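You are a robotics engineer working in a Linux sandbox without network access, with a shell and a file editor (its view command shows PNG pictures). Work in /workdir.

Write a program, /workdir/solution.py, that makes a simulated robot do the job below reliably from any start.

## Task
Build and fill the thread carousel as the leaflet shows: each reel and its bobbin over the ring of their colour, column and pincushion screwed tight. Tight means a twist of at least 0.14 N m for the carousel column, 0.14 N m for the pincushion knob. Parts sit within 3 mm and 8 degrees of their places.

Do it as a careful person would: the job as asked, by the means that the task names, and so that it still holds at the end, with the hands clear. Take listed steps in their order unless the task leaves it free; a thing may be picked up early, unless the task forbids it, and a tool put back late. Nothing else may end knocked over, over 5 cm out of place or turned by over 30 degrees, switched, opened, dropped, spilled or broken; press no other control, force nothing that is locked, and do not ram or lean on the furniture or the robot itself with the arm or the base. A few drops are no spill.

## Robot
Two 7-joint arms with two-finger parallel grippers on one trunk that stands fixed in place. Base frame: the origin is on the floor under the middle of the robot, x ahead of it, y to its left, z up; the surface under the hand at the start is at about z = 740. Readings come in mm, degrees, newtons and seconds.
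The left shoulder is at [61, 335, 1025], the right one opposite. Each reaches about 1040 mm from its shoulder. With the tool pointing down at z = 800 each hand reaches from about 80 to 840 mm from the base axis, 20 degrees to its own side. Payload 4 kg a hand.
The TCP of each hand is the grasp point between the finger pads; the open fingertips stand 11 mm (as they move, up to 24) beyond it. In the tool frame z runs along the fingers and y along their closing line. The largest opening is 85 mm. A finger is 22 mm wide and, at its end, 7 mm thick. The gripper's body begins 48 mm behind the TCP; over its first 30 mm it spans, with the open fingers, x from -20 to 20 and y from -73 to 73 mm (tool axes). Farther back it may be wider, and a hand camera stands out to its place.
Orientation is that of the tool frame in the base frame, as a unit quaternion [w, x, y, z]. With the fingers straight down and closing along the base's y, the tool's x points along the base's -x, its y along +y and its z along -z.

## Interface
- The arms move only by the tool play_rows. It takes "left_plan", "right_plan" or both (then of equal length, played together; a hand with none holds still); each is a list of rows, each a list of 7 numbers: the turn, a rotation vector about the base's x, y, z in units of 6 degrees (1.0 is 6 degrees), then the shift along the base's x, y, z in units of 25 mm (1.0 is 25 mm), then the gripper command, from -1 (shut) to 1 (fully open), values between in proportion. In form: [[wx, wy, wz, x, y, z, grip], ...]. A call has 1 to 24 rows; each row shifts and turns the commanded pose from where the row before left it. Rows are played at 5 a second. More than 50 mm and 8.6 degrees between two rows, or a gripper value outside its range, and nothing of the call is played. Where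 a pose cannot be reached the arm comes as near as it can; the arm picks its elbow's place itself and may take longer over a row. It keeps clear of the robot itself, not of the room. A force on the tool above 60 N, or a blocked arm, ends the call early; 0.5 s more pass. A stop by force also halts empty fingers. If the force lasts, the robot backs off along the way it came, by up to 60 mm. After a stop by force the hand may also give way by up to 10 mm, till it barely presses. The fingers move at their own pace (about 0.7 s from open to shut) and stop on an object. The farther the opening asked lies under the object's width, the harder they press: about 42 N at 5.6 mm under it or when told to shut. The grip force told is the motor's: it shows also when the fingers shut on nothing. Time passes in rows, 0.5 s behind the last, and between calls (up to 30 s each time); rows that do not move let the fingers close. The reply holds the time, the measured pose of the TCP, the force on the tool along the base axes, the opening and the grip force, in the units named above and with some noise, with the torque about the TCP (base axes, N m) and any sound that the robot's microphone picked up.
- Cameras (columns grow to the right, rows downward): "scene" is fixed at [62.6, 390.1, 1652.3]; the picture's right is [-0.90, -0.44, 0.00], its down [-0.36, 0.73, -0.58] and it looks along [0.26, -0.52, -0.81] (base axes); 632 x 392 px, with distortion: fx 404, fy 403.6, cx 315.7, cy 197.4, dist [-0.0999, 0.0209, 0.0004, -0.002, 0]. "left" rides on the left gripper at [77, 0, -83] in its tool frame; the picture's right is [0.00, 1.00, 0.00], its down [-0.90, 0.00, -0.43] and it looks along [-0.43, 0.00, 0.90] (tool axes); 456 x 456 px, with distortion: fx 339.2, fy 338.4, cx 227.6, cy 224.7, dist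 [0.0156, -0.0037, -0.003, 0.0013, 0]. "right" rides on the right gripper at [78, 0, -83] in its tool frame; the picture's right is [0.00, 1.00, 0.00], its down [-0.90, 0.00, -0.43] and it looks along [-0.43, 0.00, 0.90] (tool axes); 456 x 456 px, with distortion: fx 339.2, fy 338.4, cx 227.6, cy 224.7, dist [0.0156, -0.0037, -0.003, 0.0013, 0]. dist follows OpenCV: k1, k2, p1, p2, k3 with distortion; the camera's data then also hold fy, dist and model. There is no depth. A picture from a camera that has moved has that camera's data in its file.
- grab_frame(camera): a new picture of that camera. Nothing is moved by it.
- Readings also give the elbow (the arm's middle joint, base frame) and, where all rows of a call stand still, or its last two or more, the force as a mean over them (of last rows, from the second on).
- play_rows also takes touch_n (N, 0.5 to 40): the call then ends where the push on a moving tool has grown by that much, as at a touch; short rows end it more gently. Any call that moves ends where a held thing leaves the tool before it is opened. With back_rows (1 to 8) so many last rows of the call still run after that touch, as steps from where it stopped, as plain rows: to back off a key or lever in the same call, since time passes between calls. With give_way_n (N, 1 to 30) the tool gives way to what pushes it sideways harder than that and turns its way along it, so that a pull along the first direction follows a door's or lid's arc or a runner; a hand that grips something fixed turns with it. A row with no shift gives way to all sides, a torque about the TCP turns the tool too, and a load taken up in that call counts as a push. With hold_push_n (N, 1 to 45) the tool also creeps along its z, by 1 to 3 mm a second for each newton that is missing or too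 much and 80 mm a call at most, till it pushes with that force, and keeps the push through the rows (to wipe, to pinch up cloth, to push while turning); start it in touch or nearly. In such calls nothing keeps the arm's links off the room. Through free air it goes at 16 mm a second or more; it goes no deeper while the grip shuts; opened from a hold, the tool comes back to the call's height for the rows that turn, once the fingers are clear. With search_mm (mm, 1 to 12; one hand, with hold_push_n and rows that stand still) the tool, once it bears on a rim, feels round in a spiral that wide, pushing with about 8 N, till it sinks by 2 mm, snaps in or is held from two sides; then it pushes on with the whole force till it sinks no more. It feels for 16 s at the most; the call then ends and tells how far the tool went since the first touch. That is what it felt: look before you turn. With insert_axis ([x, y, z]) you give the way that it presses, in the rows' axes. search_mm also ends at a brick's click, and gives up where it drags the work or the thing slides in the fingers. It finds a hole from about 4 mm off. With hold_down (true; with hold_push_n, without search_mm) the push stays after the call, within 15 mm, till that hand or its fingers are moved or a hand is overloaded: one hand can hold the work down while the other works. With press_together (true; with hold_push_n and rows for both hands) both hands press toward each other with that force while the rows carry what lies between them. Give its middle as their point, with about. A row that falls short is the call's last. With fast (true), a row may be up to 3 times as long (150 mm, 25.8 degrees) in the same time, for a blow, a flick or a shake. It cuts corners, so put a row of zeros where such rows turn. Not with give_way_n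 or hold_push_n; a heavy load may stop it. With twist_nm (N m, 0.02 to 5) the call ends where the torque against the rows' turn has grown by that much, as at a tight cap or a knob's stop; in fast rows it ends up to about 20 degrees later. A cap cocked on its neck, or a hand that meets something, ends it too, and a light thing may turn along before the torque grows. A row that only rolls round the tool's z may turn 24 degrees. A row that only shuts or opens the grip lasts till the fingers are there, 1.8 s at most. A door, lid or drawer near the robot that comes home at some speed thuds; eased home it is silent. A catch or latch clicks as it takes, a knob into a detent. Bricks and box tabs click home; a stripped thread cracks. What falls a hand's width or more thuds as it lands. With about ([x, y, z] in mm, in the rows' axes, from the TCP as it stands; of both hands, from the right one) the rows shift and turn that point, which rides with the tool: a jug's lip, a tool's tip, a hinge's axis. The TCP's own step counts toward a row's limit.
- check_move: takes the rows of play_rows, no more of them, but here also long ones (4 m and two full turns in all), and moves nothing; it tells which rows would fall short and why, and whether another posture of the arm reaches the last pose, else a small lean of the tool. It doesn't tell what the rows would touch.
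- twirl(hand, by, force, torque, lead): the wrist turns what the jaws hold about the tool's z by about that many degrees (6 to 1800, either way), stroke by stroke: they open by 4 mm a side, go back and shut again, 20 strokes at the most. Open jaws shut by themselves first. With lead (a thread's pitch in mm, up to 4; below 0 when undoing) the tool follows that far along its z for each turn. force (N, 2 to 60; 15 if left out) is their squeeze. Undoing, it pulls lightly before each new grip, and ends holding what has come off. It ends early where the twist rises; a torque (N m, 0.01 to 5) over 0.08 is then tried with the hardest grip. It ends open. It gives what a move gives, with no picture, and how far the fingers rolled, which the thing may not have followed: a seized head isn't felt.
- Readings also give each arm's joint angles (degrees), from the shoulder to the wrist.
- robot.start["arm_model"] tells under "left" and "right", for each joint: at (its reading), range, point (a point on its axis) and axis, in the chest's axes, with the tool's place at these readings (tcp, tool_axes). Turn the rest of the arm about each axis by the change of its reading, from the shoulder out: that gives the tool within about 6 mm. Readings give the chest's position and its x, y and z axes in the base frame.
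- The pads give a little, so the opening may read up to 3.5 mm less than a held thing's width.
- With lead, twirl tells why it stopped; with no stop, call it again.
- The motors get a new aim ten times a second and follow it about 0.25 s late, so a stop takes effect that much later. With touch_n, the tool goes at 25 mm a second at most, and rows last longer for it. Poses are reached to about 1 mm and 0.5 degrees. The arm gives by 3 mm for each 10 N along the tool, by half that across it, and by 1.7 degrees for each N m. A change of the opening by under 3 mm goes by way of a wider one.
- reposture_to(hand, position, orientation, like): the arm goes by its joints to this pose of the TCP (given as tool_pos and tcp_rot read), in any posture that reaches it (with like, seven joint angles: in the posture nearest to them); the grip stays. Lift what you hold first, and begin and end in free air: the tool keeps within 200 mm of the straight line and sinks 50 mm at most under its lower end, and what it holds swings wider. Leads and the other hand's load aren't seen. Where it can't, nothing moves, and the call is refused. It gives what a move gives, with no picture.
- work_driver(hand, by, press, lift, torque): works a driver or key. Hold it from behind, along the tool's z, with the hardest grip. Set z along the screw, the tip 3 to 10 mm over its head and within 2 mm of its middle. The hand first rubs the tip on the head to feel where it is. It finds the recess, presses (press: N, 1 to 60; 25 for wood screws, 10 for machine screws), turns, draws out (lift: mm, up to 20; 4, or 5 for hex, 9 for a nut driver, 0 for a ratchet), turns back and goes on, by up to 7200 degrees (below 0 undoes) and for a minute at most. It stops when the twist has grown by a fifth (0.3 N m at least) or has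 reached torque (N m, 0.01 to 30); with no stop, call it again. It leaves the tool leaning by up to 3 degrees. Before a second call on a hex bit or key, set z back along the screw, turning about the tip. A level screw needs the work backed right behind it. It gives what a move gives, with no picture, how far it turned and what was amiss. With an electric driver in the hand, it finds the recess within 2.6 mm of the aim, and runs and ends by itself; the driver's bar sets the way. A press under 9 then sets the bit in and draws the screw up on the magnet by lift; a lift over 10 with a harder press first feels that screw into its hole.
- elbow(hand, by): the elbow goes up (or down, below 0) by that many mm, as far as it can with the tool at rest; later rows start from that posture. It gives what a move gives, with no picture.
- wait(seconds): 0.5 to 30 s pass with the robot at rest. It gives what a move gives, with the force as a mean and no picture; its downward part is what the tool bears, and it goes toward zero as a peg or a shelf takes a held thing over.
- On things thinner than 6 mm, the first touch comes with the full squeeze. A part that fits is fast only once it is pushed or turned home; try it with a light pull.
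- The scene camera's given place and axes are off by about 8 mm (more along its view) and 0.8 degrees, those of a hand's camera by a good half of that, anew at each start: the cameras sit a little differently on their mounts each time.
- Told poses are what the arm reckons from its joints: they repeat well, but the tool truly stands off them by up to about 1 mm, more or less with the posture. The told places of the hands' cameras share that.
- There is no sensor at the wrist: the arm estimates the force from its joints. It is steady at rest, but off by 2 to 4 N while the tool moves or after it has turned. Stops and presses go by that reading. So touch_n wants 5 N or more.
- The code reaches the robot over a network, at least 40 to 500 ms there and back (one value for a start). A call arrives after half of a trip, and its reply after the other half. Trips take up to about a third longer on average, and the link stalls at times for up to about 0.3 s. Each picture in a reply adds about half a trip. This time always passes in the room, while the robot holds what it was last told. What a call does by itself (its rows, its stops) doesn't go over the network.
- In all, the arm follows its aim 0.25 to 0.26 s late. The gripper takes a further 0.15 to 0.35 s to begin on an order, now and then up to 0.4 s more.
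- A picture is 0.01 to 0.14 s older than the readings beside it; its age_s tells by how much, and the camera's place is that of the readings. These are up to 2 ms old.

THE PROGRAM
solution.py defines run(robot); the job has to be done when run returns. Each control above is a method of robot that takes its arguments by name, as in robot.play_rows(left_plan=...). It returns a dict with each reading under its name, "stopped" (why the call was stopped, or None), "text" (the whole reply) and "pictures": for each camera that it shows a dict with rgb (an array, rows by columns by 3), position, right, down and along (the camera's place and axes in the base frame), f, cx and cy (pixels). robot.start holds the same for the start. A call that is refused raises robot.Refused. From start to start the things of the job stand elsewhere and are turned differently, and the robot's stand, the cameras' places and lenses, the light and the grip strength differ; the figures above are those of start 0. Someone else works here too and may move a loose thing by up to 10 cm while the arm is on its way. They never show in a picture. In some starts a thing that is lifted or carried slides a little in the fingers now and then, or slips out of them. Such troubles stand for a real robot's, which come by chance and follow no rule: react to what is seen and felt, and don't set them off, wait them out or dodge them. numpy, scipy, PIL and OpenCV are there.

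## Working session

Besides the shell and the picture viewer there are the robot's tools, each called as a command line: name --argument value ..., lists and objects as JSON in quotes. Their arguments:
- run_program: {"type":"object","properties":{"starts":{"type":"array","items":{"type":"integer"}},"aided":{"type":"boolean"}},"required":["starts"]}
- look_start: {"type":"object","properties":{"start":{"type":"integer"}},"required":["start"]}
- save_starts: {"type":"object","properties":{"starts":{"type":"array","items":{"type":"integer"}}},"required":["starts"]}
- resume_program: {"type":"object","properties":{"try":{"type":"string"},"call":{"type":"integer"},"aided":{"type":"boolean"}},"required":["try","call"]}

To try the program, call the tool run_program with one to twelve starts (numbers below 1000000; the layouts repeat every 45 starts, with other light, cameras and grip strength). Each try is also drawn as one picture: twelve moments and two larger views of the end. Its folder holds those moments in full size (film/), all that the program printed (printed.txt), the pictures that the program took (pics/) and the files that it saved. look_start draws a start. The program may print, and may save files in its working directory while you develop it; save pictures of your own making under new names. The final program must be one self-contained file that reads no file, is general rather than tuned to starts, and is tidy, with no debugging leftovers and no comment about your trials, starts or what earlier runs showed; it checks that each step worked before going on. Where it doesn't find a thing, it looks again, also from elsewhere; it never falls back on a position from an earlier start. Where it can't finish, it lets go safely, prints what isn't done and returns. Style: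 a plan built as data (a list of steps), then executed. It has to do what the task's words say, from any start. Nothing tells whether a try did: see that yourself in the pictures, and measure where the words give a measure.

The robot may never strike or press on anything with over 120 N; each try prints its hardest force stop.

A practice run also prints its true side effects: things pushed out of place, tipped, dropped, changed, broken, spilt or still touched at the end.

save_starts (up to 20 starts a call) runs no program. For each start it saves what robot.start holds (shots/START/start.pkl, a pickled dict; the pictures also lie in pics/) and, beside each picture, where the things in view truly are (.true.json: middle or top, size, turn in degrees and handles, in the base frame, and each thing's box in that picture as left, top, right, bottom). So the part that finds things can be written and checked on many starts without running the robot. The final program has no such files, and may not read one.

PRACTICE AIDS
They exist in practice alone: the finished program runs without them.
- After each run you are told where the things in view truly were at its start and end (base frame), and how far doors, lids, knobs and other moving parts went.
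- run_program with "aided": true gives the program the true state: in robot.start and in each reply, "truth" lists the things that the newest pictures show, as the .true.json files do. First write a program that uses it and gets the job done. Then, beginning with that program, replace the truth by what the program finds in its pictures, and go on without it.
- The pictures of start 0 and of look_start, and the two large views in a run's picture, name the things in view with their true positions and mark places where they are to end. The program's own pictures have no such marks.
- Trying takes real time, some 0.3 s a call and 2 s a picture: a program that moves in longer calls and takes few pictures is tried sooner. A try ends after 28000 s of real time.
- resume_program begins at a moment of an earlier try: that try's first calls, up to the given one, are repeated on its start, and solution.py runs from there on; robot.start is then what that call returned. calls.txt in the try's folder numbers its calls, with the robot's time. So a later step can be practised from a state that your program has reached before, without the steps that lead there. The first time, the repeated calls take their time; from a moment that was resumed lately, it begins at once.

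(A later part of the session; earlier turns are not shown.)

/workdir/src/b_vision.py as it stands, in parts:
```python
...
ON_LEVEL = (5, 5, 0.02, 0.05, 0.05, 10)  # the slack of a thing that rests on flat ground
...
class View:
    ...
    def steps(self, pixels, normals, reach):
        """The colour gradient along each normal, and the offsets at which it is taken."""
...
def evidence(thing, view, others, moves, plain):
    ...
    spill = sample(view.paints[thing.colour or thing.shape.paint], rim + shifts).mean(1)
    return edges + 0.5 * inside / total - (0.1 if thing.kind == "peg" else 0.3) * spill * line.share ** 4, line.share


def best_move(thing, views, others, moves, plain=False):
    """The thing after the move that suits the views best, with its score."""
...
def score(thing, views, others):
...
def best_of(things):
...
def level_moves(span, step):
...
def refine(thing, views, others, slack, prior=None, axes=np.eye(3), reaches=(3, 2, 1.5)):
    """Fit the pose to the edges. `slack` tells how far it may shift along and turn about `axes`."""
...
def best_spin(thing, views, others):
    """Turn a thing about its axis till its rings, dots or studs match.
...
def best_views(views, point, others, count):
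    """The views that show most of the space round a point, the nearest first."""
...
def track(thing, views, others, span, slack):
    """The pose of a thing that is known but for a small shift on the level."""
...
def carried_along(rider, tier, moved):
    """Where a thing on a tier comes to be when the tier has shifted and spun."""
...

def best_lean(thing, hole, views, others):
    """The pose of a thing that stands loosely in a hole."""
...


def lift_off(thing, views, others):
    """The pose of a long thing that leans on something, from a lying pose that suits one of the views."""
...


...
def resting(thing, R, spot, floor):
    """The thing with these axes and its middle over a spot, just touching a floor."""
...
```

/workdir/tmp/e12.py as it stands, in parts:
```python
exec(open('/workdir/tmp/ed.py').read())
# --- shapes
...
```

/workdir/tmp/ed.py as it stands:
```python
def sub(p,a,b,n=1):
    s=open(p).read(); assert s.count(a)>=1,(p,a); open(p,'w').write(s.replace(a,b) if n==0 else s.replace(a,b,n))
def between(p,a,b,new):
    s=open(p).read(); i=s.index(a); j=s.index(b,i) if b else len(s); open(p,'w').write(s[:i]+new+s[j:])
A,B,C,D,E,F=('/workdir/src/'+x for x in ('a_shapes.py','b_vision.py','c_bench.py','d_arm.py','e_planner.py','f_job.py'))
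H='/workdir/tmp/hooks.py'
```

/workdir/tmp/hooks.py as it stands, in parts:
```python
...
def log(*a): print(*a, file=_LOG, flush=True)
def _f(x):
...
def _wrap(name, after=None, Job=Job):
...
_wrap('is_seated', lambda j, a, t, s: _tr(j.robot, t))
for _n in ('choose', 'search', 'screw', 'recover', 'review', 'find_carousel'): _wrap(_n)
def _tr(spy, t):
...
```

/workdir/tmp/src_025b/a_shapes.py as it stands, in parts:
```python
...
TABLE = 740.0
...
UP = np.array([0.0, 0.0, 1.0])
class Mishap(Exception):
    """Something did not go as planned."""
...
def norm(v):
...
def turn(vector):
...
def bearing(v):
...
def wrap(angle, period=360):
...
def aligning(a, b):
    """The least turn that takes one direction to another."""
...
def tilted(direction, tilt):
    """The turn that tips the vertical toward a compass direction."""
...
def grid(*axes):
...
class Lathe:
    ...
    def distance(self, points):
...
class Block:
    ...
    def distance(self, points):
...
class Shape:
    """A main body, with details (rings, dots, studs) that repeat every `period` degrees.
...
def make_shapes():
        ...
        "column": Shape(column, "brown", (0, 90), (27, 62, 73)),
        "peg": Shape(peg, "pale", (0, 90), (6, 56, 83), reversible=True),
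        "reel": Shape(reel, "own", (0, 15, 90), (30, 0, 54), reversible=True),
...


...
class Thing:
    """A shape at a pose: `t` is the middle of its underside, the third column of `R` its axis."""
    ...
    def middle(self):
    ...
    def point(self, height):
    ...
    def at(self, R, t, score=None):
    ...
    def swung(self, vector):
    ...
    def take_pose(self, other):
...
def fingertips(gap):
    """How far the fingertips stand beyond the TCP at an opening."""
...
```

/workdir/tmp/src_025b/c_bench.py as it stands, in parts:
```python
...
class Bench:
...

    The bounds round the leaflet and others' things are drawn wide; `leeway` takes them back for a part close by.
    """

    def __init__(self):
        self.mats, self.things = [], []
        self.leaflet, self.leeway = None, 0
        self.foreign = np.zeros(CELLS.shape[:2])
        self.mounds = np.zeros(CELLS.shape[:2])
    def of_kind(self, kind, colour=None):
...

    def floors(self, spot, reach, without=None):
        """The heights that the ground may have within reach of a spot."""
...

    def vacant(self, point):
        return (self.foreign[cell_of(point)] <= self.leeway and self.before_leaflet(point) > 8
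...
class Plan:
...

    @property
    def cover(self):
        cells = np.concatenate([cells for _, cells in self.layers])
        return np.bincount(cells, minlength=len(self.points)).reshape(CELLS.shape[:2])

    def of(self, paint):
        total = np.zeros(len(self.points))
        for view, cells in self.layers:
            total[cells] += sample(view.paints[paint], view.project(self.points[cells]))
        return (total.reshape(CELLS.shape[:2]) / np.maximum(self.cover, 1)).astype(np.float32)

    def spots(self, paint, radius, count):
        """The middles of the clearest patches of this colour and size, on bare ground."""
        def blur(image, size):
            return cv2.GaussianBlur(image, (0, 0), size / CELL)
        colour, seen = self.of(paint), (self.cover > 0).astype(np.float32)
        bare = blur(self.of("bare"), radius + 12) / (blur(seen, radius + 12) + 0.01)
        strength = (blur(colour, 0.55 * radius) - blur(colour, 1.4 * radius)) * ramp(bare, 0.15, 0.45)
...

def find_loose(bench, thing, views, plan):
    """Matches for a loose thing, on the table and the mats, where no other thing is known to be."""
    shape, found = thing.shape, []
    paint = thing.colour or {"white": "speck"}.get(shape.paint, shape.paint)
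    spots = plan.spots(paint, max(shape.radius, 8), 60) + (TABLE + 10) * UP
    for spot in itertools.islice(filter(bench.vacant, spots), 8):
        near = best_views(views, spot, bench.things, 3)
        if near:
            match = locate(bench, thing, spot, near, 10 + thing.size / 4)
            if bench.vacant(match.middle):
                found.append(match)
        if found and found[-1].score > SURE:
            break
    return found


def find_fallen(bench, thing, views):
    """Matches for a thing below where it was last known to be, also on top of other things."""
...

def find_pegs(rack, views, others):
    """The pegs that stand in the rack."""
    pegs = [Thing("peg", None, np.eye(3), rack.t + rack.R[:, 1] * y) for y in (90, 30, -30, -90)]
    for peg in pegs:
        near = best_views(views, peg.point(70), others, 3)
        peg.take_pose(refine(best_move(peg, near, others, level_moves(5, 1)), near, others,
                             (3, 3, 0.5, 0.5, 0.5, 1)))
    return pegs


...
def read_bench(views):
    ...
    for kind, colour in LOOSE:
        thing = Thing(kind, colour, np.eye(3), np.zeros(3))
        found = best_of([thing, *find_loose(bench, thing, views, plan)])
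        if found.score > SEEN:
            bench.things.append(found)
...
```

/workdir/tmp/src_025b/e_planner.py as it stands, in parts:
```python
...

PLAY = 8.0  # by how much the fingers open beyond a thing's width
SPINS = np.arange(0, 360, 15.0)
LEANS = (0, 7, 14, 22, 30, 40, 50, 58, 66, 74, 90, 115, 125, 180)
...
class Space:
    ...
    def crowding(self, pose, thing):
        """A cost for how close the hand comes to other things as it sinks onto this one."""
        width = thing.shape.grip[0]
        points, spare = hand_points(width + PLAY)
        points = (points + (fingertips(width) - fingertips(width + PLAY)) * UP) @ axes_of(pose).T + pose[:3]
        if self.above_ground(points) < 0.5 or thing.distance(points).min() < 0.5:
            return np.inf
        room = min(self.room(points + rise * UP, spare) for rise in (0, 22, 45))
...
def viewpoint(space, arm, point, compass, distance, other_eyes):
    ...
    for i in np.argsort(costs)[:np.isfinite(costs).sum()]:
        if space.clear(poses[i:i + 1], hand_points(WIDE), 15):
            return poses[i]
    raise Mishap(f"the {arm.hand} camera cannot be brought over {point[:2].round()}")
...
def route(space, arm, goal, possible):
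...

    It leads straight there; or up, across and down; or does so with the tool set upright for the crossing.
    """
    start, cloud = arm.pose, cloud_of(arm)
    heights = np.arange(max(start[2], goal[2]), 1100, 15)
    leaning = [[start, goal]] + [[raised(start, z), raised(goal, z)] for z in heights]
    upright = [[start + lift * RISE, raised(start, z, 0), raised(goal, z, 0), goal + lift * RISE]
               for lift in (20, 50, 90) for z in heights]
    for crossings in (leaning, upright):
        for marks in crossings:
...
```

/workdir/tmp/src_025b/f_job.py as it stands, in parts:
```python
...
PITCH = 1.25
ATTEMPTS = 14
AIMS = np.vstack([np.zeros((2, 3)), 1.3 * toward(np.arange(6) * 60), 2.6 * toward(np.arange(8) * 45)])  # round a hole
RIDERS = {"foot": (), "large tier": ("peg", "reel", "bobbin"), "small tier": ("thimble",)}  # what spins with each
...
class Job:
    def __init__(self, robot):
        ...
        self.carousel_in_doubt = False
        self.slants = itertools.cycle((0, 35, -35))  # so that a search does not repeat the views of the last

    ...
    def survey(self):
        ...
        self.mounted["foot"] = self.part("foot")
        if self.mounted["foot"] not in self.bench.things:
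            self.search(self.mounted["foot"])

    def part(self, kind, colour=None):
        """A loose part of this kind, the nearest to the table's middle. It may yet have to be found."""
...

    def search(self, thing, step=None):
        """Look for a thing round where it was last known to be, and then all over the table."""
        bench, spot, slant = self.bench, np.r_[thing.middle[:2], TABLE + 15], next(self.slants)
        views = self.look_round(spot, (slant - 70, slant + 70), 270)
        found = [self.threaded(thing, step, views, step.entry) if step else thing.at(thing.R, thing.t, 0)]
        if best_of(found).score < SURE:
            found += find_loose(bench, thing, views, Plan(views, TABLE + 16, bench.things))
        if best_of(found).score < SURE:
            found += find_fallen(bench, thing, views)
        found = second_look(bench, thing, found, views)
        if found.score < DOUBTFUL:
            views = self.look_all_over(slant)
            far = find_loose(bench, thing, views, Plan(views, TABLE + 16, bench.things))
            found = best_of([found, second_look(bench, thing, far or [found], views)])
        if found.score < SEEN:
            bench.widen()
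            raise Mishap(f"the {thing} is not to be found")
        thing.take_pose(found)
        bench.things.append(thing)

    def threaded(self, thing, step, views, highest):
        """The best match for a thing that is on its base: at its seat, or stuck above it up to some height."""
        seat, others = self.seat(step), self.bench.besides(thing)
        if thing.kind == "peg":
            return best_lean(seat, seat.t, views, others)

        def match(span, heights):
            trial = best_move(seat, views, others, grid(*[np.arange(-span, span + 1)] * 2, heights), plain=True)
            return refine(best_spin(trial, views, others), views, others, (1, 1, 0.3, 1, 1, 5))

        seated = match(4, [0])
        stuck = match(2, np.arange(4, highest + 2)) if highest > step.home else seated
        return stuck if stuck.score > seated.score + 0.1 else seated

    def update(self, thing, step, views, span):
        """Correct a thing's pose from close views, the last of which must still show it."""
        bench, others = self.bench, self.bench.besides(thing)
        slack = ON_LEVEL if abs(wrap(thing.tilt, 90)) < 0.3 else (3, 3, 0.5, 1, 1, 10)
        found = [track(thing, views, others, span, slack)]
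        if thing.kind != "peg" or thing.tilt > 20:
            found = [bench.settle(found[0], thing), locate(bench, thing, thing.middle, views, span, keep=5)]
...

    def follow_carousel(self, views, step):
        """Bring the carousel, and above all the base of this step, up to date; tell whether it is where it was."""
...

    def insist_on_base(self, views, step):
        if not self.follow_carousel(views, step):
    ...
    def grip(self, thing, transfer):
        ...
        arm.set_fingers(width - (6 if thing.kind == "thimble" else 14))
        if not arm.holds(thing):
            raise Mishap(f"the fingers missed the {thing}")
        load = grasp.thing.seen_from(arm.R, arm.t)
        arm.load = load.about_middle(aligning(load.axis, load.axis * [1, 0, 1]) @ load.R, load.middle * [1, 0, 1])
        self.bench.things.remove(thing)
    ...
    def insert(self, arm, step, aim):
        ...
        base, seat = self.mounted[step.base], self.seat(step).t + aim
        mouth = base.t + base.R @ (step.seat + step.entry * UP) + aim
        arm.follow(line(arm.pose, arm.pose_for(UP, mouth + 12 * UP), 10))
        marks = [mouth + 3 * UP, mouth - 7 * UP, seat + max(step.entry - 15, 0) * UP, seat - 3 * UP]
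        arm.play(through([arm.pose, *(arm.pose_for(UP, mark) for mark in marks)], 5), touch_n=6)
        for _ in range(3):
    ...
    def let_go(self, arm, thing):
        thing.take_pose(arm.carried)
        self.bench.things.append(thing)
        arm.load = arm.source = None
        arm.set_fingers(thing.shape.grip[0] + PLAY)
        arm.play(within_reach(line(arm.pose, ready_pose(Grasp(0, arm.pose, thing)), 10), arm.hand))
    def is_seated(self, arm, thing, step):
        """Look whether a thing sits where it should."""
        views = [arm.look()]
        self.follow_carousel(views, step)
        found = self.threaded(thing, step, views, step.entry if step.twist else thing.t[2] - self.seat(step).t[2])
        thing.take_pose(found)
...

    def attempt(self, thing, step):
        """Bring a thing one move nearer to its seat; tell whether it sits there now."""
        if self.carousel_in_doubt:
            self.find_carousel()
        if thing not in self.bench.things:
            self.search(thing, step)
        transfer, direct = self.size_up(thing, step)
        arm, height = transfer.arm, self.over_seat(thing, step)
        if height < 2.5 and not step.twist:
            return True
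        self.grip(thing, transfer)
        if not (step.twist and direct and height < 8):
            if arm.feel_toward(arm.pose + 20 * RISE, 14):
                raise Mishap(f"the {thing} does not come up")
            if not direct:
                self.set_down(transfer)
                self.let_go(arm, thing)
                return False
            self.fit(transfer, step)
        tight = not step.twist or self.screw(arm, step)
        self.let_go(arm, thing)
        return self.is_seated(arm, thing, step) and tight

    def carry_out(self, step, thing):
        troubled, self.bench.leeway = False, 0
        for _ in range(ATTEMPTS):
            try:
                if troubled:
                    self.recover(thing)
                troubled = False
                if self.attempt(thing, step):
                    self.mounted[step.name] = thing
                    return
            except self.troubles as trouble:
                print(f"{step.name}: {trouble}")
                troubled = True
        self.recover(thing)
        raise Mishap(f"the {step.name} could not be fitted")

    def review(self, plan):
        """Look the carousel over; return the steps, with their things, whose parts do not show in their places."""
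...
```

```bash
cd /workdir; python3 tmp/lg.py 025_start229 586 600 a | cut -c1-250; python3 tmp/lg.py 025_start233 660 668 a | cut -c1-250;  python3 tmp/lg.py 025_start250 325 333 a | cut -c1-250; python3 tmp/lg.py 025_start247 1938 1968 a | cut -c1-250; grep -B3 "slipped\|did not get" runs/023_start18[169]/log.txt | grep -v "^--" | cut -c1-250 | head -20;  python3 tmp/lg.py 025_start248 1085 1112 | cut -c1-250
```

```text
 #588 1336s r n6 [493.3, 79.8, 918.3] F [-0.7, -2.8, -0.6] g 25.9 0.2 [hardest press of base, trunk or arm so far: 60 N, stops so far: 1] 
 DROP blue bobbin [493 79.7 898.1] 
 #589 1337s r n1 [493.3, 79.8, 918.1] F [-0.6, -2.6, -0.6] g 6.5 0.0 [hardest press of base, trunk or arm so far: 60 N, stops so far: 1] 
 #590 1338s r n1 [493.3, 79.8, 918.2] F [-0.3, -2.5, -0.5] g 6.5 0.1 [hardest press of base, trunk or arm so far: 60 N, stops so far: 1] 
 #591 1340s r n1 [493.3, 79.8, 918.2] F [-0.5, -2.6, -0.2] g 28.4 0.0 [hardest press of base, trunk or arm so far: 60 N, stops so far: 1] 
 #592 1342s r n5 [493.7, 79.7, 958.7] F [0.4, -2.7, 0.3] g 28.4 0.0 [hardest press of base, trunk or arm so far: 60 N, stops so far: 1] 
 #593 1346s r n15 [330.4, -501.7, 1038.9] F [-0.4, -1.2, 0.0] g 28.4 0.0 [hardest press of base, trunk or arm so far: 60 N, stops so far: 1] 
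 #594 1349s repos r n0 [330.1, -502.8, 1039.9] F [0.1, -1.4, -0.5] g 28.4 0.2 [hardest press of base, trunk or arm so far: 60 N, stops so far: 1] 
 recover (<blue bobbin [493 79.7 892.2] tilt 0.2 s 1.09>)  
 #596 1355s l n24 [497.8, 30.0, 922.3] F [8.3, -6.6, 16.5] g 34.0 7.9 [hardest press of base, trunk or arm so far: 60 N, stops so far: 1] 
 ! search (<blue bobbin [493 79.7 892.2] tilt 0.2 s 1.09>, blue bobbin) Mishap(the left hand did not get where it should) 
 #597 1357s l n23 [495.2, 34.2, 957.6] F [0.5, -2.1, 7.3] g 28.4 0.0 stopped in row 3 (left hand): the held thing left the tool [hardest press of base, trunk or arm so far: 60 N, stops so far: 1] 
 #598 1360s repos l n0 [330.1, 502.9, 1039.9] F [0.9, 0.1, 0.1] g 27.5 0.1 [hardest press of base, trunk or arm so far: 60 N, stops so far: 1] 
 recover (<blue bobbin [493 79.7 892.2] tilt 0.2 s 1.09>)  
 #600 1365s l n17 [485.1, 40.6, 915.8] F [1.1, -1.7, 0.8] g 27.5 0.1 [hardest press of base, trunk or arm so far: 60 N, stops so far: 1] 
 #660 1417s l n1 [633.0, 115.3, 962.7] F [0.0, -2.3, -0.6] g 16.1 0.1 
 #661 1418s l n1 [633.0, 115.3, 962.7] F [-0.2, -2.0, -1.5] g 16.1 0.0 
 #662 1420s l n1 [633.0, 115.3, 962.7] F [0.2, -1.4, -2.3] g 38.1 0.0 
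 #663 1422s l n5 [632.5, 115.7, 1002.8] F [-0.1, -1.0, -1.3] g 38.1 0.0 
 #664 1425s l n12 [331.4, 501.3, 1040.1] F [-0.5, 1.6, -0.3] g 38.1 0.2 
 #665 1427s repos l n0 [330.7, 502.7, 1040.0] F [0.1, 1.2, 0.5] g 38.1 0.0 
 recover (<yellow reel [633.2 115.5 913.7] tilt 0.3 s 1.17>)  
 #667 1432s l n17 [595.4, 84.0, 926.1] F [-8.9, -1.3, 11.6] g 44.0 6.6 
 ! search (<yellow reel [633.2 115.5 913.7] tilt 0.3 s 1.17>, yellow reel) Mishap(the left hand did not get where it should) 
 #668 1436s l n17 [333.9, 506.6, 1028.8] F [0.0, -0.2, -0.8] g 38.4 0.0 
 #325 754s r n1 [508.1, 88.8, 952.5] F [-0.4, 0.2, -1.0] g 15.6 0.0 
 #326 755s r n1 [508.1, 88.8, 952.6] F [-0.7, 0.3, -0.8] g 15.6 0.1 
 #327 756s r n1 [508.1, 88.8, 952.6] F [-0.5, 0.2, -0.6] g 38.4 0.1 
 #328 758s r n5 [507.8, 88.7, 992.2] F [-2.0, 1.3, -1.9] g 38.4 0.0 
 #329 762s r n15 [328.6, -502.9, 1040.4] F [0.2, -1.0, 1.5] g 38.4 0.0 
 #330 764s repos r n0 [329.7, -502.5, 1039.9] F [-0.2, -1.0, 2.0] g 38.4 0.1 
 recover (<green reel [510 88.4 904.1] tilt 0.3 s 1.04>)  
 #332 769s l n18 [480.2, 63.8, 918.2] F [6.7, -1.3, 6.2] g 12.0 0.1 
 ! search (<green reel [510 88.4 904.1] tilt 0.3 s 1.04>, green reel) Mishap(the left hand did not get where it should) 
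 #333 773s l n18 [325.3, 504.9, 1036.7] F [0.9, -2.2, -3.6] g 13.9 0.1 
 #1939 4354s l n24 [389.9, 134.8, 914.7] F [1.9, 3.4, -1.6] g 20.0 23.9 
 #1940 4357s l n7 [400.4, 153.3, 912.2] F [3.0, 1.9, 1.8] g 20.0 23.7 
 #1943 4360s l n9 [399.4, 144.1, 912.3] F [-0.1, 1.6, -1.5] g 20.0 23.8 
 check_load ((v1941, v1944)) <red bobbin [-7.8 -0 29.2] tilt 173.0 s 0.80>[-7 0 -56.9] ERR [-2.4 -0.2 1 ] tilt 0/131  
 follow_carousel ((v1941, v1944), red bobbin) -> True <peg [391.3 146.4 768.1] tilt 0.9 s 0.55>[0.5 -0.7] spin -19.8 cpu 2.3 
 #1945 4364s l n3 [401.5, 140.1, 891.8] F [2.2, 2.4, 0.1] g 20.0 24.3 
 #1946 4366s l {touch_n: 6} n9 [401.9, 140.1, 883.6] F [-0.1, -0.5, 1.9] g 20.0 23.5 stopped in row 4 (left hand): TOUCH 
 #1947 4369s l {hold_push_n: 8} n10 [402.3, 139.1, 882.6] F [-0.1, -0.5, 7.7] g 20.0 23.9 
 insert (left, red bobbin, [0 0 0.]) -> False off [0.7 -0.8 21.9]  
 #1948 4370s l n4 [402.0, 140.4, 894.6] F [0.2, 0.3, -0.3] g 20.0 24.2 
 #1950 4373s l n9 [400.7, 149.8, 911.4] F [-0.5, -1.5, -0.3] g 20.0 24.1 
 #1953 4377s l n9 [401.2, 141.3, 912.6] F [-1.5, -0.2, 0.3] g 20.0 23.6 
 check_load ((v1951, v1954)) <red bobbin [-8.5 0.1 33 ] tilt 146.5 s 0.54>[-31.6 -0.9 -47.8] ERR [-4.9 1.7 -4 ] tilt 27/131  
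 follow_carousel ((v1951, v1954), red bobbin) -> True <peg [391.4 146.5 768.1] tilt 0.9 s 0.61>[0.7 -0.6] spin -20.3 cpu 2.3 
 #1955 4381s l n4 [413.2, 133.6, 889.9] F [-6.6, 3.2, 6.4] g 20.0 23.6 
 #1956 4382s l {touch_n: 6} n10 [413.2, 133.7, 890.1] F [0.3, 1.5, 0.8] g 20.0 23.6 stopped in row 2 (left hand): TOUCH 
 #1957 4385s l {hold_push_n: 8} n10 [413.5, 133.7, 889.9] F [-4.0, 2.8, 7.4] g 20.0 24.1 
 insert (left, red bobbin, [0 0 0.]) -> False off [-0.4 0.7 34.2]  
 #1958 4387s l n4 [414.6, 133.0, 901.6] F [1.5, 0.4, -1.2] g 20.0 24.2 
 #1960 4391s l n14 [400.6, 149.3, 911.3] F [0.7, 1.4, 0.0] g 20.0 24.0 
 #1963 4394s l n9 [401.0, 140.5, 912.5] F [3.1, 1.8, -1.3] g 20.0 23.7 
 check_load ((v1961, v1964)) <red bobbin [-0.9 -0.1 26 ] tilt 124.9 s 0.89>[-47 -0.4 -32.8] ERR [-0.3 -2.2 0.7] tilt 48/132  
 follow_carousel ((v1961, v1964), red bobbin) -> True <peg [391.3 146.2 768.1] tilt 0.0 s 0.63>[0 0.] spin -20.0 cpu 2.6 
 #1965 4400s l n7 [405.5, 140.0, 901.1] F [-19.1, 10.3, 42.4] g 20.0 24.3 
 ! insert (left, red bobbin, [1.3 0 0 ]) Mishap(the left hand did not get where it should) 
 #1966 4401s l n1 [405.6, 139.9, 901.1] F [-17.8, 9.6, 42.4] g 20.0 23.3 
 #1967 check [left hand would fall short: row 1, 2 (row 1: joint 6 at its end ; short by 5.0 mm and 1.0 degrees; another posture of the arm reaches the last pose)] 
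 #1968 check [left hand would fall short: row 1 (row 1: joint 6 at its end ; short by 8.0 mm and 0.0 degrees; another posture of the arm reaches the last pose)] 
runs/023_start189/log.txt-  check_load ((v50, v53)) -> None <washer [ 0.5  0.  24. ] tilt 179.9 s 1.12>[ -0.1  -0.  -57.3] ERR [ 0.2 -0.8  0.3] tilt 0/0 cpu 0.2
runs/023_start189/log.txt-  follow_carousel ((v50, v53), washer) -> True <foot [630.2  93.  740. ] tilt 0.0 s 1.08>[ 0. -0.] spin -3.5 cpu 0.1
runs/023_start189/log.txt-    #54 121s play_ l  n4 [629.1, 92.7, 861.4] F [-0.2, -1.0, -0.3] Tz -0.12 g 17.9 0.2 stopped in row 4 (left hand): the held thing left the tool 
runs/023_start189/log.txt:  ! insert (left, washer, [0. 0. 0.]) Mishap('the washer slipped out of the fingers')
 update (<yellow bobbin [372.3 -9 831.9] tilt 0.3 s 0.84>, yellow bobbin, (v1091), 18) ERR [-0.6 0 -1.3] tilt 0/0  
 choose -> ([left cost 2.7 pick [365.9 -9 860.2 -0 -6.7 0 ] 0.5 place [367.1 -18.4 860.2 1.8 -6.8 15 ] 0.6], True) cpu 2.1 
 update (<yellow bobbin [372.3 -9.4 831.9] tilt 0.3 s 0.86>, yellow bobbin, (v1091, v1094), 5) ERR [-0.6 -0.3 -1.3] tilt 0/0 cpu 1.2 
 choose -> ([left cost 2.0 pick [365.9 -9.3 860.2 -0 -6.7 0 ] 0.2 place [367.1 -18.4 860.2 1.8 -6.8 15 ] 0.4], True) cpu 1.8 
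 #1097 2433s l {touch_n: 7} n4 [365.7, -9.1, 859.6] F [-2.0, -0.9, -0.3] g 27.8 0.0 
 grip (<yellow bobbin [372.3 -9.4 831.9] tilt 0.3 s 0.86>) <yellow bobbin [3.4 -0 28.4] tilt 173.1 s 0.86>  
 #1099 2436s l {touch_n: 14} n5 [365.3, -9.2, 880.0] F [2.3, 1.5, -3.0] g 20.4 28.7 
 check_load ((v1102, v1105)) <yellow bobbin [3.4 -0 28.4] tilt 173.1 s 0.86>[6.9 0 -56.9] ERR [-1.2 -0.5 -1.3] tilt 0/1  
 follow_carousel ((v1102, v1105), yellow bobbin) -> True <peg [372 -9.6 767.8] tilt 0.5 s 0.69>[0.2 -0.5] spin -80.6 cpu 3.5 
 #1107 2451s l {touch_n: 6} n9 [366.1, -11.8, 858.2] F [-1.1, -1.4, 3.0] g 20.4 29.2 
 insert (left, yellow bobbin, [0 0 0.]) -> True off [0.2 0.1 -1.9]  
 follow_carousel ((v1110), yellow bobbin) -> False <peg [372 -9.6 767.8] tilt 0.5 s 0.69>[0.2 -0.5] spin -80.6 cpu 1.7 
 is_seated (left, <yellow bobbin [372.7 -9.8 832.3] tilt 0.2 s 0.41>, yellow bobbin) -> False ERR [-0.4 -0.8 -0.9] tilt 0/0 cpu 1.9 
```

```bash
cd /workdir; python3 - <<'E'
exec(open('/workdir/tmp/ed.py').read())
# ---- shapes / vision
sub(A,'"peg": Shape(peg, "pale", (0, 90), (6, 56, 83), reversible=True)','"peg": Shape(peg, "pale", (90,), (6, 56, 83), reversible=True)')
sub(B,'''    return edges + 0.5 * inside / total - (0.1 if thing.kind == "peg" else 0.3) * spill * line.share ** 4, line.share
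''','''    a, b, c = (1.4, 0.3, 0.1) if thing.kind == "peg" else (1, 0.5, 0.3)  # a peg is often seen against wood
    return a * edges + b * inside / total - c * spill * line.share ** 4, line.share
''')
between(B,'def best_lean(','def lift_off(','''def best_lean(peg, near, views, others, span):
    """The pose of a peg that stands loosely in a hole near some point. With a reel on it, it hardly leans."""
    most = 1.5 if any(t.kind == "reel" and t.distance(near + 40 * UP) < 8 for t in others) else 5.7
    leans = [lean for lean in level_moves(6, 1) if norm(lean) < most]
    rough = best_of(best_move(peg.at(turn(lean), near), views, others, level_moves(span, 0.7)) for lean in leans)
    return refine(rough, views, others, (1, 1, 0.1, 1, 1, 1), reaches=(2, 1.5))


def lean_in(peg, hole, views, others):
    """The pose of a peg in a hole whose place is known."""
    found = best_lean(peg, hole, views, others, 1.4)
    return found.at(aligning(UP, found.point(found.shape.height) - hole), hole)


''')
# ---- bench
sub(C,'''    The bounds round the leaflet and others' things are drawn wide; `leeway` takes them back for a part close by.
    """''','''    The bounds round the leaflet and others' things are drawn wide; `leeway` takes them back, and lets the
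    fingers work closer, for a part that is hemmed in. `decoys` are matches for the part that proved false.
    """''')
sub(C,'''        self.leaflet, self.leeway = None, 0
''','''        self.leaflet, self.leeway, self.decoys = None, 0, []
''')
sub(C,'''    def vacant(self, point):''','''    @property
    def play(self):
        """By how much the fingers open beyond a thing's width."""
        return max(8 - self.leeway / 4, 3)

    def strike_off(self, thing):
        """Note that a thing is not where it was thought to be."""
        self.decoys.append(thing.at(thing.R, thing.t))
        self.things.remove(thing)

    def credit(self, match, views):
        """A match's score, marked down if only one view bears it out, or if it has proved false before."""
        backers = sum(score(match, [view], self.things) > SEEN - 0.1 for view in views)
        refuted = any(decoy.distance(match.skin).min() < 2 for decoy in self.decoys)
        return match.score - 0.2 * (backers < 2) - 0.25 * refuted

    def vacant(self, point):''')
between(C,'def find_loose(','def find_pegs(','''def find_loose(bench, thing, views, plan):
    """Matches for a loose thing, on the table and the mats, where no other thing is known to be."""
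    paint = thing.colour or {"white": "speck"}.get(thing.shape.paint, thing.shape.paint)
    spots = plan.spots(paint, max(thing.shape.radius, 8), 60) + (TABLE + 10) * UP
    return matches_at(bench, thing, itertools.islice(filter(bench.vacant, spots), 8), views, 10 + thing.size / 4, 3)


def matches_at(bench, thing, spots, views, span, keep):
    for spot in spots:
        near = best_views(views, spot, bench.things, 3)
        if near:
            match = locate(bench, thing, spot, near, span, keep)
            if bench.vacant(match.middle):
                yield match


''')
sub(C,'''    """The pegs that stand in the rack."""
    pegs = [Thing("peg", None, np.eye(3), rack.t + rack.R[:, 1] * y) for y in (90, 30, -30, -90)]
    for peg in pegs:
        near = best_views(views, peg.point(70), others, 3)
        peg.take_pose(refine(best_move(peg, near, others, level_moves(5, 1)), near, others,
                             (3, 3, 0.5, 0.5, 0.5, 1)))
    return pegs
''','''    """The best match for a peg in each of the rack's holes."""
    pegs = [Thing("peg", None, np.eye(3), rack.t + rack.R[:, 1] * y) for y in (90, 30, -30, -90)]
    for peg in pegs:
        near = best_views(views, peg.point(70), others, 3)
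        if near:
            peg.take_pose(best_lean(peg, peg.t, near, others, 4))
    return pegs


def follow_rack(bench, views):
    """Find the rack anew if it has been shifted, with the pegs that stand in it."""
    rack = bench.rack
    usual = track(rack, views, bench.besides(rack), 4, ON_LEVEL).score
    if usual < DOUBTFUL:
        found = best_of(find_block("rack", rack.t + shift, rack.t[2], views, (), 25) for shift in level_moves(100, 50))
        if found.score > max(usual + 0.1, SEEN):
            for peg in filter(bench.in_rack, bench.things):
                peg.take_pose(carried_along(peg, rack, found))
            rack.take_pose(found)
''')
sub(C,'''    def floors(self, spot''','''    @property
    def rack(self):
        return self.of_kind("rack")[0]

    def over_rack(self, point):
        return self.rack.distance(np.r_[point[:2], self.rack.middle[2]]) < 5

    def in_rack(self, thing):
        return thing.kind == "peg" and thing.tilt < 20 and self.over_rack(thing.t)

    def floors(self, spot''')
sub(C,'''        thing = Thing(kind, colour, np.eye(3), np.zeros(3))
        found = best_of([thing, *find_loose(bench, thing, views, plan)])
''','''        found = Thing(kind, colour, np.eye(3), np.zeros(3))
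        for match in find_loose(bench, found, views, plan):
            found = best_of([found, match])
            if found.score > SURE:
                break
''')
# ---- planner
sub(E,'''PLAY = 8.0  # by how much the fingers open beyond a thing's width
''','')
sub(E,'''        width = thing.shape.grip[0]
        points, spare = hand_points(width + PLAY)
        points = (points + (fingertips(width) - fingertips(width + PLAY)) * UP) @ axes_of(pose).T + pose[:3]
        if self.above_ground(points) < 0.5 or thing.distance(points).min() < 0.5:
''','''        width, play = thing.shape.grip[0], self.bench.play
        points, spare = hand_points(width + play)
        points = (points + (fingertips(width) - fingertips(width + play)) * UP) @ axes_of(pose).T + pose[:3]
        if self.above_ground(points) < 0.5 - min(self.bench.leeway, 24) / 12 or thing.distance(points).min() < 0.5:
''')
sub(E,'''        if space.clear(poses[i:i + 1], hand_points(WIDE), 15):
''','''        if all(space.clear(poses[i:i + 1], hand_points(gap), 15) for gap in (WIDE, 45, 10)):
''')
sub(E,'''    It leads straight there; or up, across and down; or does so with the tool set upright for the crossing.
    """
    start, cloud = arm.pose, cloud_of(arm)
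    heights = np.arange(max(start[2], goal[2]), 1100, 15)
    leaning = [[start, goal]] + [[raised(start, z), raised(goal, z)] for z in heights]
    upright = [[start + lift * RISE, raised(start, z, 0), raised(goal, z, 0), goal + lift * RISE]
               for lift in (20, 50, 90) for z in heights]
''','''    It leads straight there; or up, across and down; or does so with the tool set upright for the crossing.
    """
    start, cloud = arm.pose, cloud_of(arm)
    low, high = sorted((start[2], goal[2]))
    leaning = [[raised(pose, max(z, pose[2])) for pose in (start, goal)] for z in np.arange(low, 1100, 15)]
    upright = [[start + lift * RISE, raised(start, z, 0), raised(goal, z, 0), goal + lift * RISE]
               for lift in (20, 50, 90) for z in np.arange(high, 1100, 15)]
''')
s=open(F).read().replace('+ PLAY','+ self.bench.play'); open(F,'w').write(s)
E
cat > tmp/t30.py <<'E'
exec(open('/workdir/tmp/t25.py').read().split("if sys.argv[0].endswith('t25")[0])
for s,k in ((233,1),(235,1),(236,1)):
    d=f'runs/025_start{s}'; n,name,p,tilt=list(case(d))[k]; al=sorted(int(os.path.basename(x)[:-4]) for x in glob.glob(d+'/[0-9]*.pkl'))
    vs=[loadpic(d,k) for k in [k for k in al if k<=n+1][-2:]]; st=plan[name]
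    for lee in (0,8,16,24):
        j=job_at(d,loadpic(d,vs[-1].n)); b=j.bench; t=Thing(st.kind,st.colour,np.eye(3),p)
        t=best_of([*find_loose(b,t,vs,Plan(vs,TABLE+16,b.things))]); b.things.append(t); b.leeway=lee; print(s,lee,round(t.score,2),end=' '); chain(j,t,st)
E
python3 tmp/t30.py
```

```text
233 0 1.24 peg [ 712. -146.  743.] 90.0: there is no way to take the peg 2.1s
233 8 1.24 peg [ 712. -146.  743.] 90.0: r39[0,90]>0 0.8s
233 16 1.24 peg [ 712. -146.  743.] 90.0: r23[0,90]>0 1.0s
233 24 1.24 peg [ 712. -146.  743.] 90.0: r23[0,90]>0 0.9s
235 0 1.22 peg [ 445. -137.  743.] 90.0: there is no way to take the peg 1.8s
235 8 1.22 peg [ 445. -137.  743.] 90.0: there is no way to take the peg 1.6s
235 16 1.22 peg [ 445. -137.  743.] 90.0: r38[0,90]>0 0.6s
235 24 1.22 peg [ 445. -137.  743.] 90.0: r26[0,90]>0 0.7s
236 0 0.61 red bobbin [495. -85. 750.] 37.0: r3[23,14]>0 0.5s
236 8 0.61 red bobbin [495. -85. 750.] 37.0: r2[30,7]>0 0.2s
236 16 0.61 red bobbin [495. -85. 750.] 37.0: r2[30,7]>0 0.3s
236 24 0.61 red bobbin [495. -85. 750.] 37.0: r2[23,14]>0 0.2s
```

```bash
cd /workdir; cat > tmp/t31.py <<'E'
exec(open('/workdir/tmp/t21.py').read().split("if sys.argv[0].endswith('t21")[0])
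rng=np.random.default_rng(1); ds=sorted(glob.glob('runs/023_start*'))
for name,tilt,N in eval(args[0]):
  for k in range(N):
    d=ds[rng.integers(len(ds))]
    try: j=job_of(state_for(d,name))
    except Exception: continue
    b=j.bench; st=plan[name]; t=j.part(st.kind,st.colour)
    for _ in range(999):
        mat=min(b.mats,key=lambda m:rng.random()); out=mat.R[:,1]*-np.sign(mat.t[1]-j.disc.t[1]); ang=rng.choice([0,3,8,20,45,90],p=[.25,.25,.2,.1,.1,.1])
        p=resting(t,tilted(bearing(mat.R[:,0])+ang*rng.choice([-1,1]),tilt),mat.t+out*180+mat.R[:,0]*rng.uniform(-130,130),TABLE)
        while mat.distance(p.skin).min()>0.3: p=p.at(p.R,p.t-out*0.3)
        if min(o.distance(p.skin).min() for o in b.besides(t))>2 and b.vacant(p.middle+70*UP): break
    t.take_pose(p); b.leeway=24; print(ang,end=' '); chain(j,t,st)
E
(python3 tmp/t31.py "[('red bobbin',90,10),('red peg',90,8),('washer',0,3)]" > tmp/o1.txt & python3 tmp/t31.py "[('red reel',90,5),('second thimble',94,8),('column',90,4),('red bobbin',0,4)]" > tmp/o2.txt; wait); cat tmp/o1.txt tmp/o2.txt
```

```text
90 red bobbin [397. 137. 750.] 90.0: l15[61,30]>0 0.4s
3 red bobbin [393.  96. 750.] 90.0: l13[22,39]>35 l0[0,0]>0 4.5s
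3 red bobbin [498. 316. 750.] 90.0: l11[22,39]>35 l0[0,0]>0 3.3s
3 red bobbin [617.  85. 750.] 90.0: r17[22,41]>35 l0[0,0]>0 3.5s
3 red bobbin [637.  90. 750.] 90.0: l11[22,39]>35 l0[0,0]>0 3.7s
8 red bobbin [470. 131. 750.] 90.0: there is no way to take the red bobbin 6.5s
8 red bobbin [446. 316. 750.] 90.0: r11[28,31]>35 l0[0,0]>0 4.1s
8 red bobbin [535. -87. 750.] 90.0: r14[0,55]>35 r0[0,0]>0 4.2s
20 red bobbin [679. -38. 750.] 90.0: r13[0,55]>35 l0[0,0]>0 2.8s
0 red bobbin [366. -88. 750.] 90.0: r12[0,55]>35 r0[0,0]>0 3.8s
8 peg [617. 318. 743.] 90.0: there is no way to take the peg 1.7s
8 peg [563.  75. 743.] 90.0: r21[0,90]>0 0.5s
0 peg [485. 323. 743.] 90.0: there is no way to take the peg 1.4s
0 peg [519. 107. 743.] 90.0: there is no way to take the peg 1.6s
0 peg [515.   5. 743.] 90.0: there is no way to take the peg 1.7s
3 peg [582. 238. 743.] 90.0: there is no way to take the peg 1.3s
8 washer [570.  65. 742.] 0.0: r1[0,0]>0 0.1s
3 washer [476.  87. 742.] 0.0: r1[0,0]>0 0.0s
3 washer [369. -82. 742.] 0.0: r7[0,0]>0 0.3s
90 red reel [397. 115. 755.] 90.0: l12[61,30]>0 1.0s
3 red reel [366.  95. 755.] 90.0: r14[24,66]>0 l1[0,0]>0 7.4s
3 red reel [718. 188. 755.] 90.0: l13[0,70]>20 l1[0,0]>0 12.4s
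3 red reel [638.  85. 755.] 90.0: l13[52,40]>0 l1[0,0]>0 5.9s
8 thimble [470. 130. 749.] 94.0: there is no way to take the thimble 20.9s
8 thimble [446. 316. 749.] 94.0: l14[16,66]>27 l2[7,7]>0 17.1s
8 thimble [535. -86. 749.] 94.0: there is no way to take the thimble 29.2s
20 thimble [679. -38. 749.] 94.0: r14[4,7]>90 l12[40,50]>0 l3[14,14]>0 29.3s
0 thimble [366. -88. 749.] 94.0: r10[4,7]>90 l12[61,30]>0 21.9s
45 thimble [539. 119. 749.] 94.0: l12[21,25]>90 l16[61,30]>0 19.6s
8 thimble [530.  76. 749.] 94.0: r44[32,66]>0 l2[7,7]>0 25.3s
8 thimble [566.  90. 749.] 94.0: r13[16,66]>27 r2[7,7]>0 28.5s
0 column [485. 313. 754.] 90.0: l15[24,66]>0 l0[0,0]>0 0.8s
0 column [519. 116. 754.] 90.0: l18[16,74]>0 l0[0,0]>0 0.7s
0 column [515.  15. 754.] 90.0: l14[24,66]>0 l0[0,0]>0 0.9s
8 red bobbin [680. 235. 746.] 0.0: l1[0,0]>0 0.1s
0 red bobbin [ 566. -137.  746.] 0.0: l1[0,0]>0 0.0s
3 red bobbin [641. 189. 746.] 0.0: l5[22,22]>0 1.5s
```

```bash
cd /workdir; python3 - <<'E'
exec(open('/workdir/tmp/ed.py').read())
sub(F,'''ATTEMPTS = 14
''','''ATTEMPTS, SWEEPS = 14, 4  # how often a part is tried, and how often the whole table is searched for it
''')
sub(F,'''        self.slants = itertools''','''        self.trail, self.sweeps = None, 0  # where the part in work was last for sure; searches of the table for it
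        self.slants = itertools''')
sub(F,'''        if self.mounted["foot"] not in self.bench.things:
            self.search(self.mounted["foot"])
''','''        if self.mounted["foot"] not in self.bench.things:
            self.trail = self.mounted["foot"].middle
            self.search(self.mounted["foot"])
''')
between(F,'    def search(self','    @property\n    def disc','''    def search(self, thing, step=None):
        """Look for a thing round where it was last known or thought to be, and then all over the table."""
        bench, slant = self.bench, next(self.slants)
        places = [self.trail] if norm((self.trail - thing.middle)[:2]) < 60 else [self.trail, thing.middle]
        views = [view for place in places
                 for view in self.look_round(np.r_[place[:2], TABLE + 15], (slant - 70, slant + 70), 270)]
        credit, found = self.best_match(thing, step, views)
        if credit < DOUBTFUL and self.sweeps < SWEEPS:
            self.sweeps += 1
            views += self.look_all_over(slant)
            credit, found = max((credit, found), self.best_match(thing, step, views), key=lambda match: match[0])
        if found.score < SEEN:
            bench.widen()
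            raise Mishap(f"the {thing} is not to be found")
        thing.take_pose(found)
        bench.things.append(thing)

    def best_match(self, thing, step, views):
        """The most credible match for a lost thing, and its credit: in a hole, on its base, or lying about."""
        bench, found = self.bench, [thing.at(thing.R, thing.t, 0)]
        if thing.kind == "peg":
            for peg in self.riders(self.disc):
                self.follow_peg(peg, views)
            if bench.over_rack(self.trail):
                follow_rack(bench, views)
                found += [peg for peg in find_pegs(bench.rack, views, bench.things) if bench.vacant(peg.middle)]
        if step:
            found.append(self.threaded(thing, step, best_views(views, self.seat(step).middle, [], 3), step.entry))
        loose = find_loose(bench, thing, views, Plan(views, TABLE + 16, bench.things))
        fallen = matches_at(bench, thing, self.trail * [1, 1, 0] + level_moves(40, 40) + (TABLE + 40) * UP, views, 22, 2)
        rated = []
        for match in itertools.chain(found, loose, fallen):
            rated.append((bench.credit(match, views), match))
            if rated[-1][0] > SURE + 0.1:
                return rated[-1]
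        leaning = second_look(bench, thing, [match.at(match.R, match.t, credit) for credit, match in rated], views)
        leaning.score = score(leaning, best_views(views, leaning.middle, bench.things, 3) or views, bench.things)
        return max(*rated, (bench.credit(leaning, views) - 0.06, leaning), key=lambda match: match[0])

    def threaded(self, thing, step, views, highest):
        """The best match for a thing that is on its base: at its seat, or stuck above it up to some height."""
        seat, others = self.seat(step), self.bench.besides(thing)
        if not views:
            return seat
        if thing.kind == "peg":
            return lean_in(seat, seat.t, views, others)

        def match(span, heights):
            trial = best_move(seat, views, others, grid(*[np.arange(-span, span + 1)] * 2, heights), plain=True)
            return refine(best_spin(trial, views, others), views, others, (1, 1, 0.3, 1, 1, 5))

        seated = match(4, [0])
        stuck = match(2, np.arange(4, highest + 2)) if highest > step.home else seated
        return stuck if stuck.score > seated.score + 0.1 else seated

    def update(self, thing, step, views, span):
        """Correct a thing's pose from close views, the last of which must still show it."""
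        bench, others = self.bench, self.bench.besides(thing)
        if bench.in_rack(thing):
            found = best_lean(thing, np.r_[thing.t[:2], bench.rack.t[2]], views, others, 5)
        else:
            slack = ON_LEVEL if abs(wrap(thing.tilt, 90)) < 0.3 else (3, 3, 0.5, 1, 1, 10)
            matches = [bench.settle(track(thing, views, others, span, slack), thing),
                       locate(bench, thing, thing.middle, views, span, keep=5)]
            if norm((thing.t - self.seat(step).t)[:2]) < 20:
                matches.append(self.threaded(thing, step, views, step.entry))
            found = second_look(bench, thing, matches, views)
        if found.score < SEEN or score(found, views[-1:], others) < SEEN - 0.1:
            bench.strike_off(thing)
            raise Mishap(f"the {thing} is not where it was")
        thing.take_pose(found)

''')
between(F,'    def follow_carousel(','    def insist_on_base','''    def follow_peg(self, peg, views):
        found = lean_in(peg, peg.t, best_views(views, peg.middle, [], 3) or views, self.bench.besides(peg))
        if found.score > SEEN:
            peg.take_pose(found)

    def follow_carousel(self, views, step):
        """Bring the carousel, and above all the base of this step, up to date; tell whether it is where it was."""
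        base, disc = self.mounted[step.base], self.disc
        start = best_move(disc, views, self.bench.besides(disc), level_moves(8, 0.7))
        seen = self.follow_tier(disc, views, start, np.arange(-21, 21.1, 1.75), SEEN - 0.05)
        own, *turned = (score(disc.swung(angle * UP), views, self.bench.besides(disc)) for angle in (0, 90, 180, 270))
        seen = seen and own > max(turned) - 0.04
        others = self.bench.besides(base)
        if base.kind == "small tier":
            start = best_move(base, views, others, level_moves(3, 0.5))
            return self.follow_tier(base, views, start, np.arange(-60, 60, 4), SEEN - 0.05) or seen
        if base.kind == "peg":
            self.follow_peg(base, views)
        elif base.kind == "column":
            found = track(base, views, others, 3, (1, 1, 0.1, 0.3, 0.3, 8))
            if found.score > SEEN - 0.1:
                base.take_pose(found)
        return seen

''')
sub(F,'''        if not arm.holds(thing):
            raise Mishap(f"the fingers missed the {thing}")
''','''        if not arm.holds(thing):
            self.bench.decoys.append(grasp.thing.at(grasp.thing.R, grasp.thing.t))
            raise Mishap(f"the fingers missed the {thing}")
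''')
sub(F,'''        mouth = base.t + base.R @ (step.seat + step.entry * UP) + aim
''','''        mouth = base.t + base.R @ (step.seat + step.entry * UP) + aim
        if arm.carried.tilt > 20:
            raise Mishap(f"the {step.name} sits askew in the fingers")
''')
sub(F,'''        thing.take_pose(arm.carried)
        self.bench.things.append(thing)
''','''        thing.take_pose(arm.carried)
        self.trail = thing.middle
        self.bench.things.append(thing)
''')
sub(F,'''                        thing.take_pose(arm.carried)
                    arm.load = arm.source = None
''','''                        thing.take_pose(arm.carried)
                        self.trail = thing.middle
                    arm.load = arm.source = None
''')
between(F,'    def attempt(self',None,'''    def attempt(self, thing, step):
        """Bring a thing one move nearer to its seat; tell whether it sits there now.

        A thing that is seen to sit there already is felt with the fingers, to make sure.
        """
        if self.carousel_in_doubt:
            self.find_carousel()
        if thing not in self.bench.things:
            self.search(thing, step)
        transfer, direct = self.size_up(thing, step)
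        arm, height = transfer.arm, self.over_seat(thing, step)
        self.grip(thing, transfer)
        if height < 2.5 and not step.twist:
            self.let_go(arm, thing)
            return True
        if not (step.twist and direct and height < 8):
            if arm.feel_toward(arm.pose + 20 * RISE, 14):
                raise Mishap(f"the {thing} does not come up")
            if not direct:
                self.set_down(transfer)
                self.let_go(arm, thing)
                return False
            self.fit(transfer, step)
        tight = not step.twist or self.screw(arm, step)
        self.let_go(arm, thing)
        return self.is_seated(arm, thing, step) and tight

    def carry_out(self, step, thing):
        self.trail, self.sweeps, self.bench.leeway, self.bench.decoys = thing.middle, 0, 0, []
        troubled = False
        for _ in range(ATTEMPTS):
            try:
                if troubled:
                    self.recover(thing)
                troubled = False
                if self.attempt(thing, step):
                    self.mounted[step.name] = thing
                    return
            except self.troubles as trouble:
                print(f"{step.name}: {trouble}")
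                troubled = True
                if self.sweeps == SWEEPS and thing not in self.bench.things and not any(a.source for a in self.arms):
                    break
        self.recover(thing)
        raise Mishap(f"the {step.name} could not be fitted")

    def review(self, steps):
        """Look the carousel over from three sides, and do again the steps whose parts are in doubt."""
        views = self.look_round(self.disc.t + 70 * UP, (-100, 0, 100), 260)
        if not self.follow_carousel(views, steps[-1]):
            self.find_carousel()
        doubtful = [step for step in steps if step.kind in steps[-1].review
                    and self.threaded(self.mounted[step.name], step, views, 0).score < DOUBTFUL - 0.1]
        for step in doubtful:
            self.carry_out(step, self.mounted.pop(step.name))


def run(robot):
    job, plan = Job(robot), make_plan()
    try:
        job.survey()
        for count, step in enumerate(plan, 1):
            job.carry_out(step, job.part(step.kind, step.colour))
            if step.review:
                job.review(plan[:count])
    except job.troubles as trouble:
        print(f"Stopped: {trouble}.")
    for arm in job.arms:
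        with contextlib.suppress(*job.troubles):
            job.park(arm)
    missing = [step.name for step in plan if step.name not in job.mounted]
    print("Not done: " + ", ".join(missing) if missing else "The carousel is built and filled.")
''')
sub(F,'''    @property
    def colour(self):''','''    @property
    def review(self):
        """The kinds of part that are looked over once this step is done."""
        return {"yellow peg": ("peg",), "yellow bobbin": ("reel", "bobbin"),
                "third thimble": ("reel", "bobbin", "thimble")}.get(self.name, ())

    @property
    def colour(self):''')
sub(F,'''        views = [arm.look()]
        self.follow_carousel(views, step)
''','''        views = [arm.look()]
        self.follow_carousel(views, step)
''')
sub(F,'''        self.trail = thing.middle
        self.bench.things.append(thing)
''','''        self.trail = thing.middle
        self.bench.things.append(thing)
        for peg in self.bench.of_kind("peg"):
            if thing.kind == "reel" and norm(thing.t - peg.point(10)) < 6:
                peg.R = np.eye(3)
''')
sub(H,"for _n in ('choose', 'search', 'screw', 'recover', 'review', 'find_carousel'): _wrap(_n)","for _n in ('choose', 'search', 'screw', 'recover', 'find_carousel', 'best_match'): _wrap(_n)\n_thr = Job.threaded\ndef _thr2(job, thing, step, views, highest):\n    r = _thr(job, thing, step, views, highest)\n    if highest == 0: log('  review', step.name, _f(r), _f(views))\n    return r\nJob.threaded = _thr2")
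E
grep -n "best_lean\|find_fallen\|PLAY" src/*.py | cut -c1-140
```

```text
src/b_vision.py:351:def best_lean(peg, near, views, others, span):
src/b_vision.py:361:    found = best_lean(peg, hole, views, others, 1.4)
src/c_bench.py:256:            peg.take_pose(best_lean(peg, peg.t, near, others, 4))
src/f_job.py:213:            found = best_lean(thing, np.r_[thing.t[:2], bench.rack.t[2]], views, others, 5)
```

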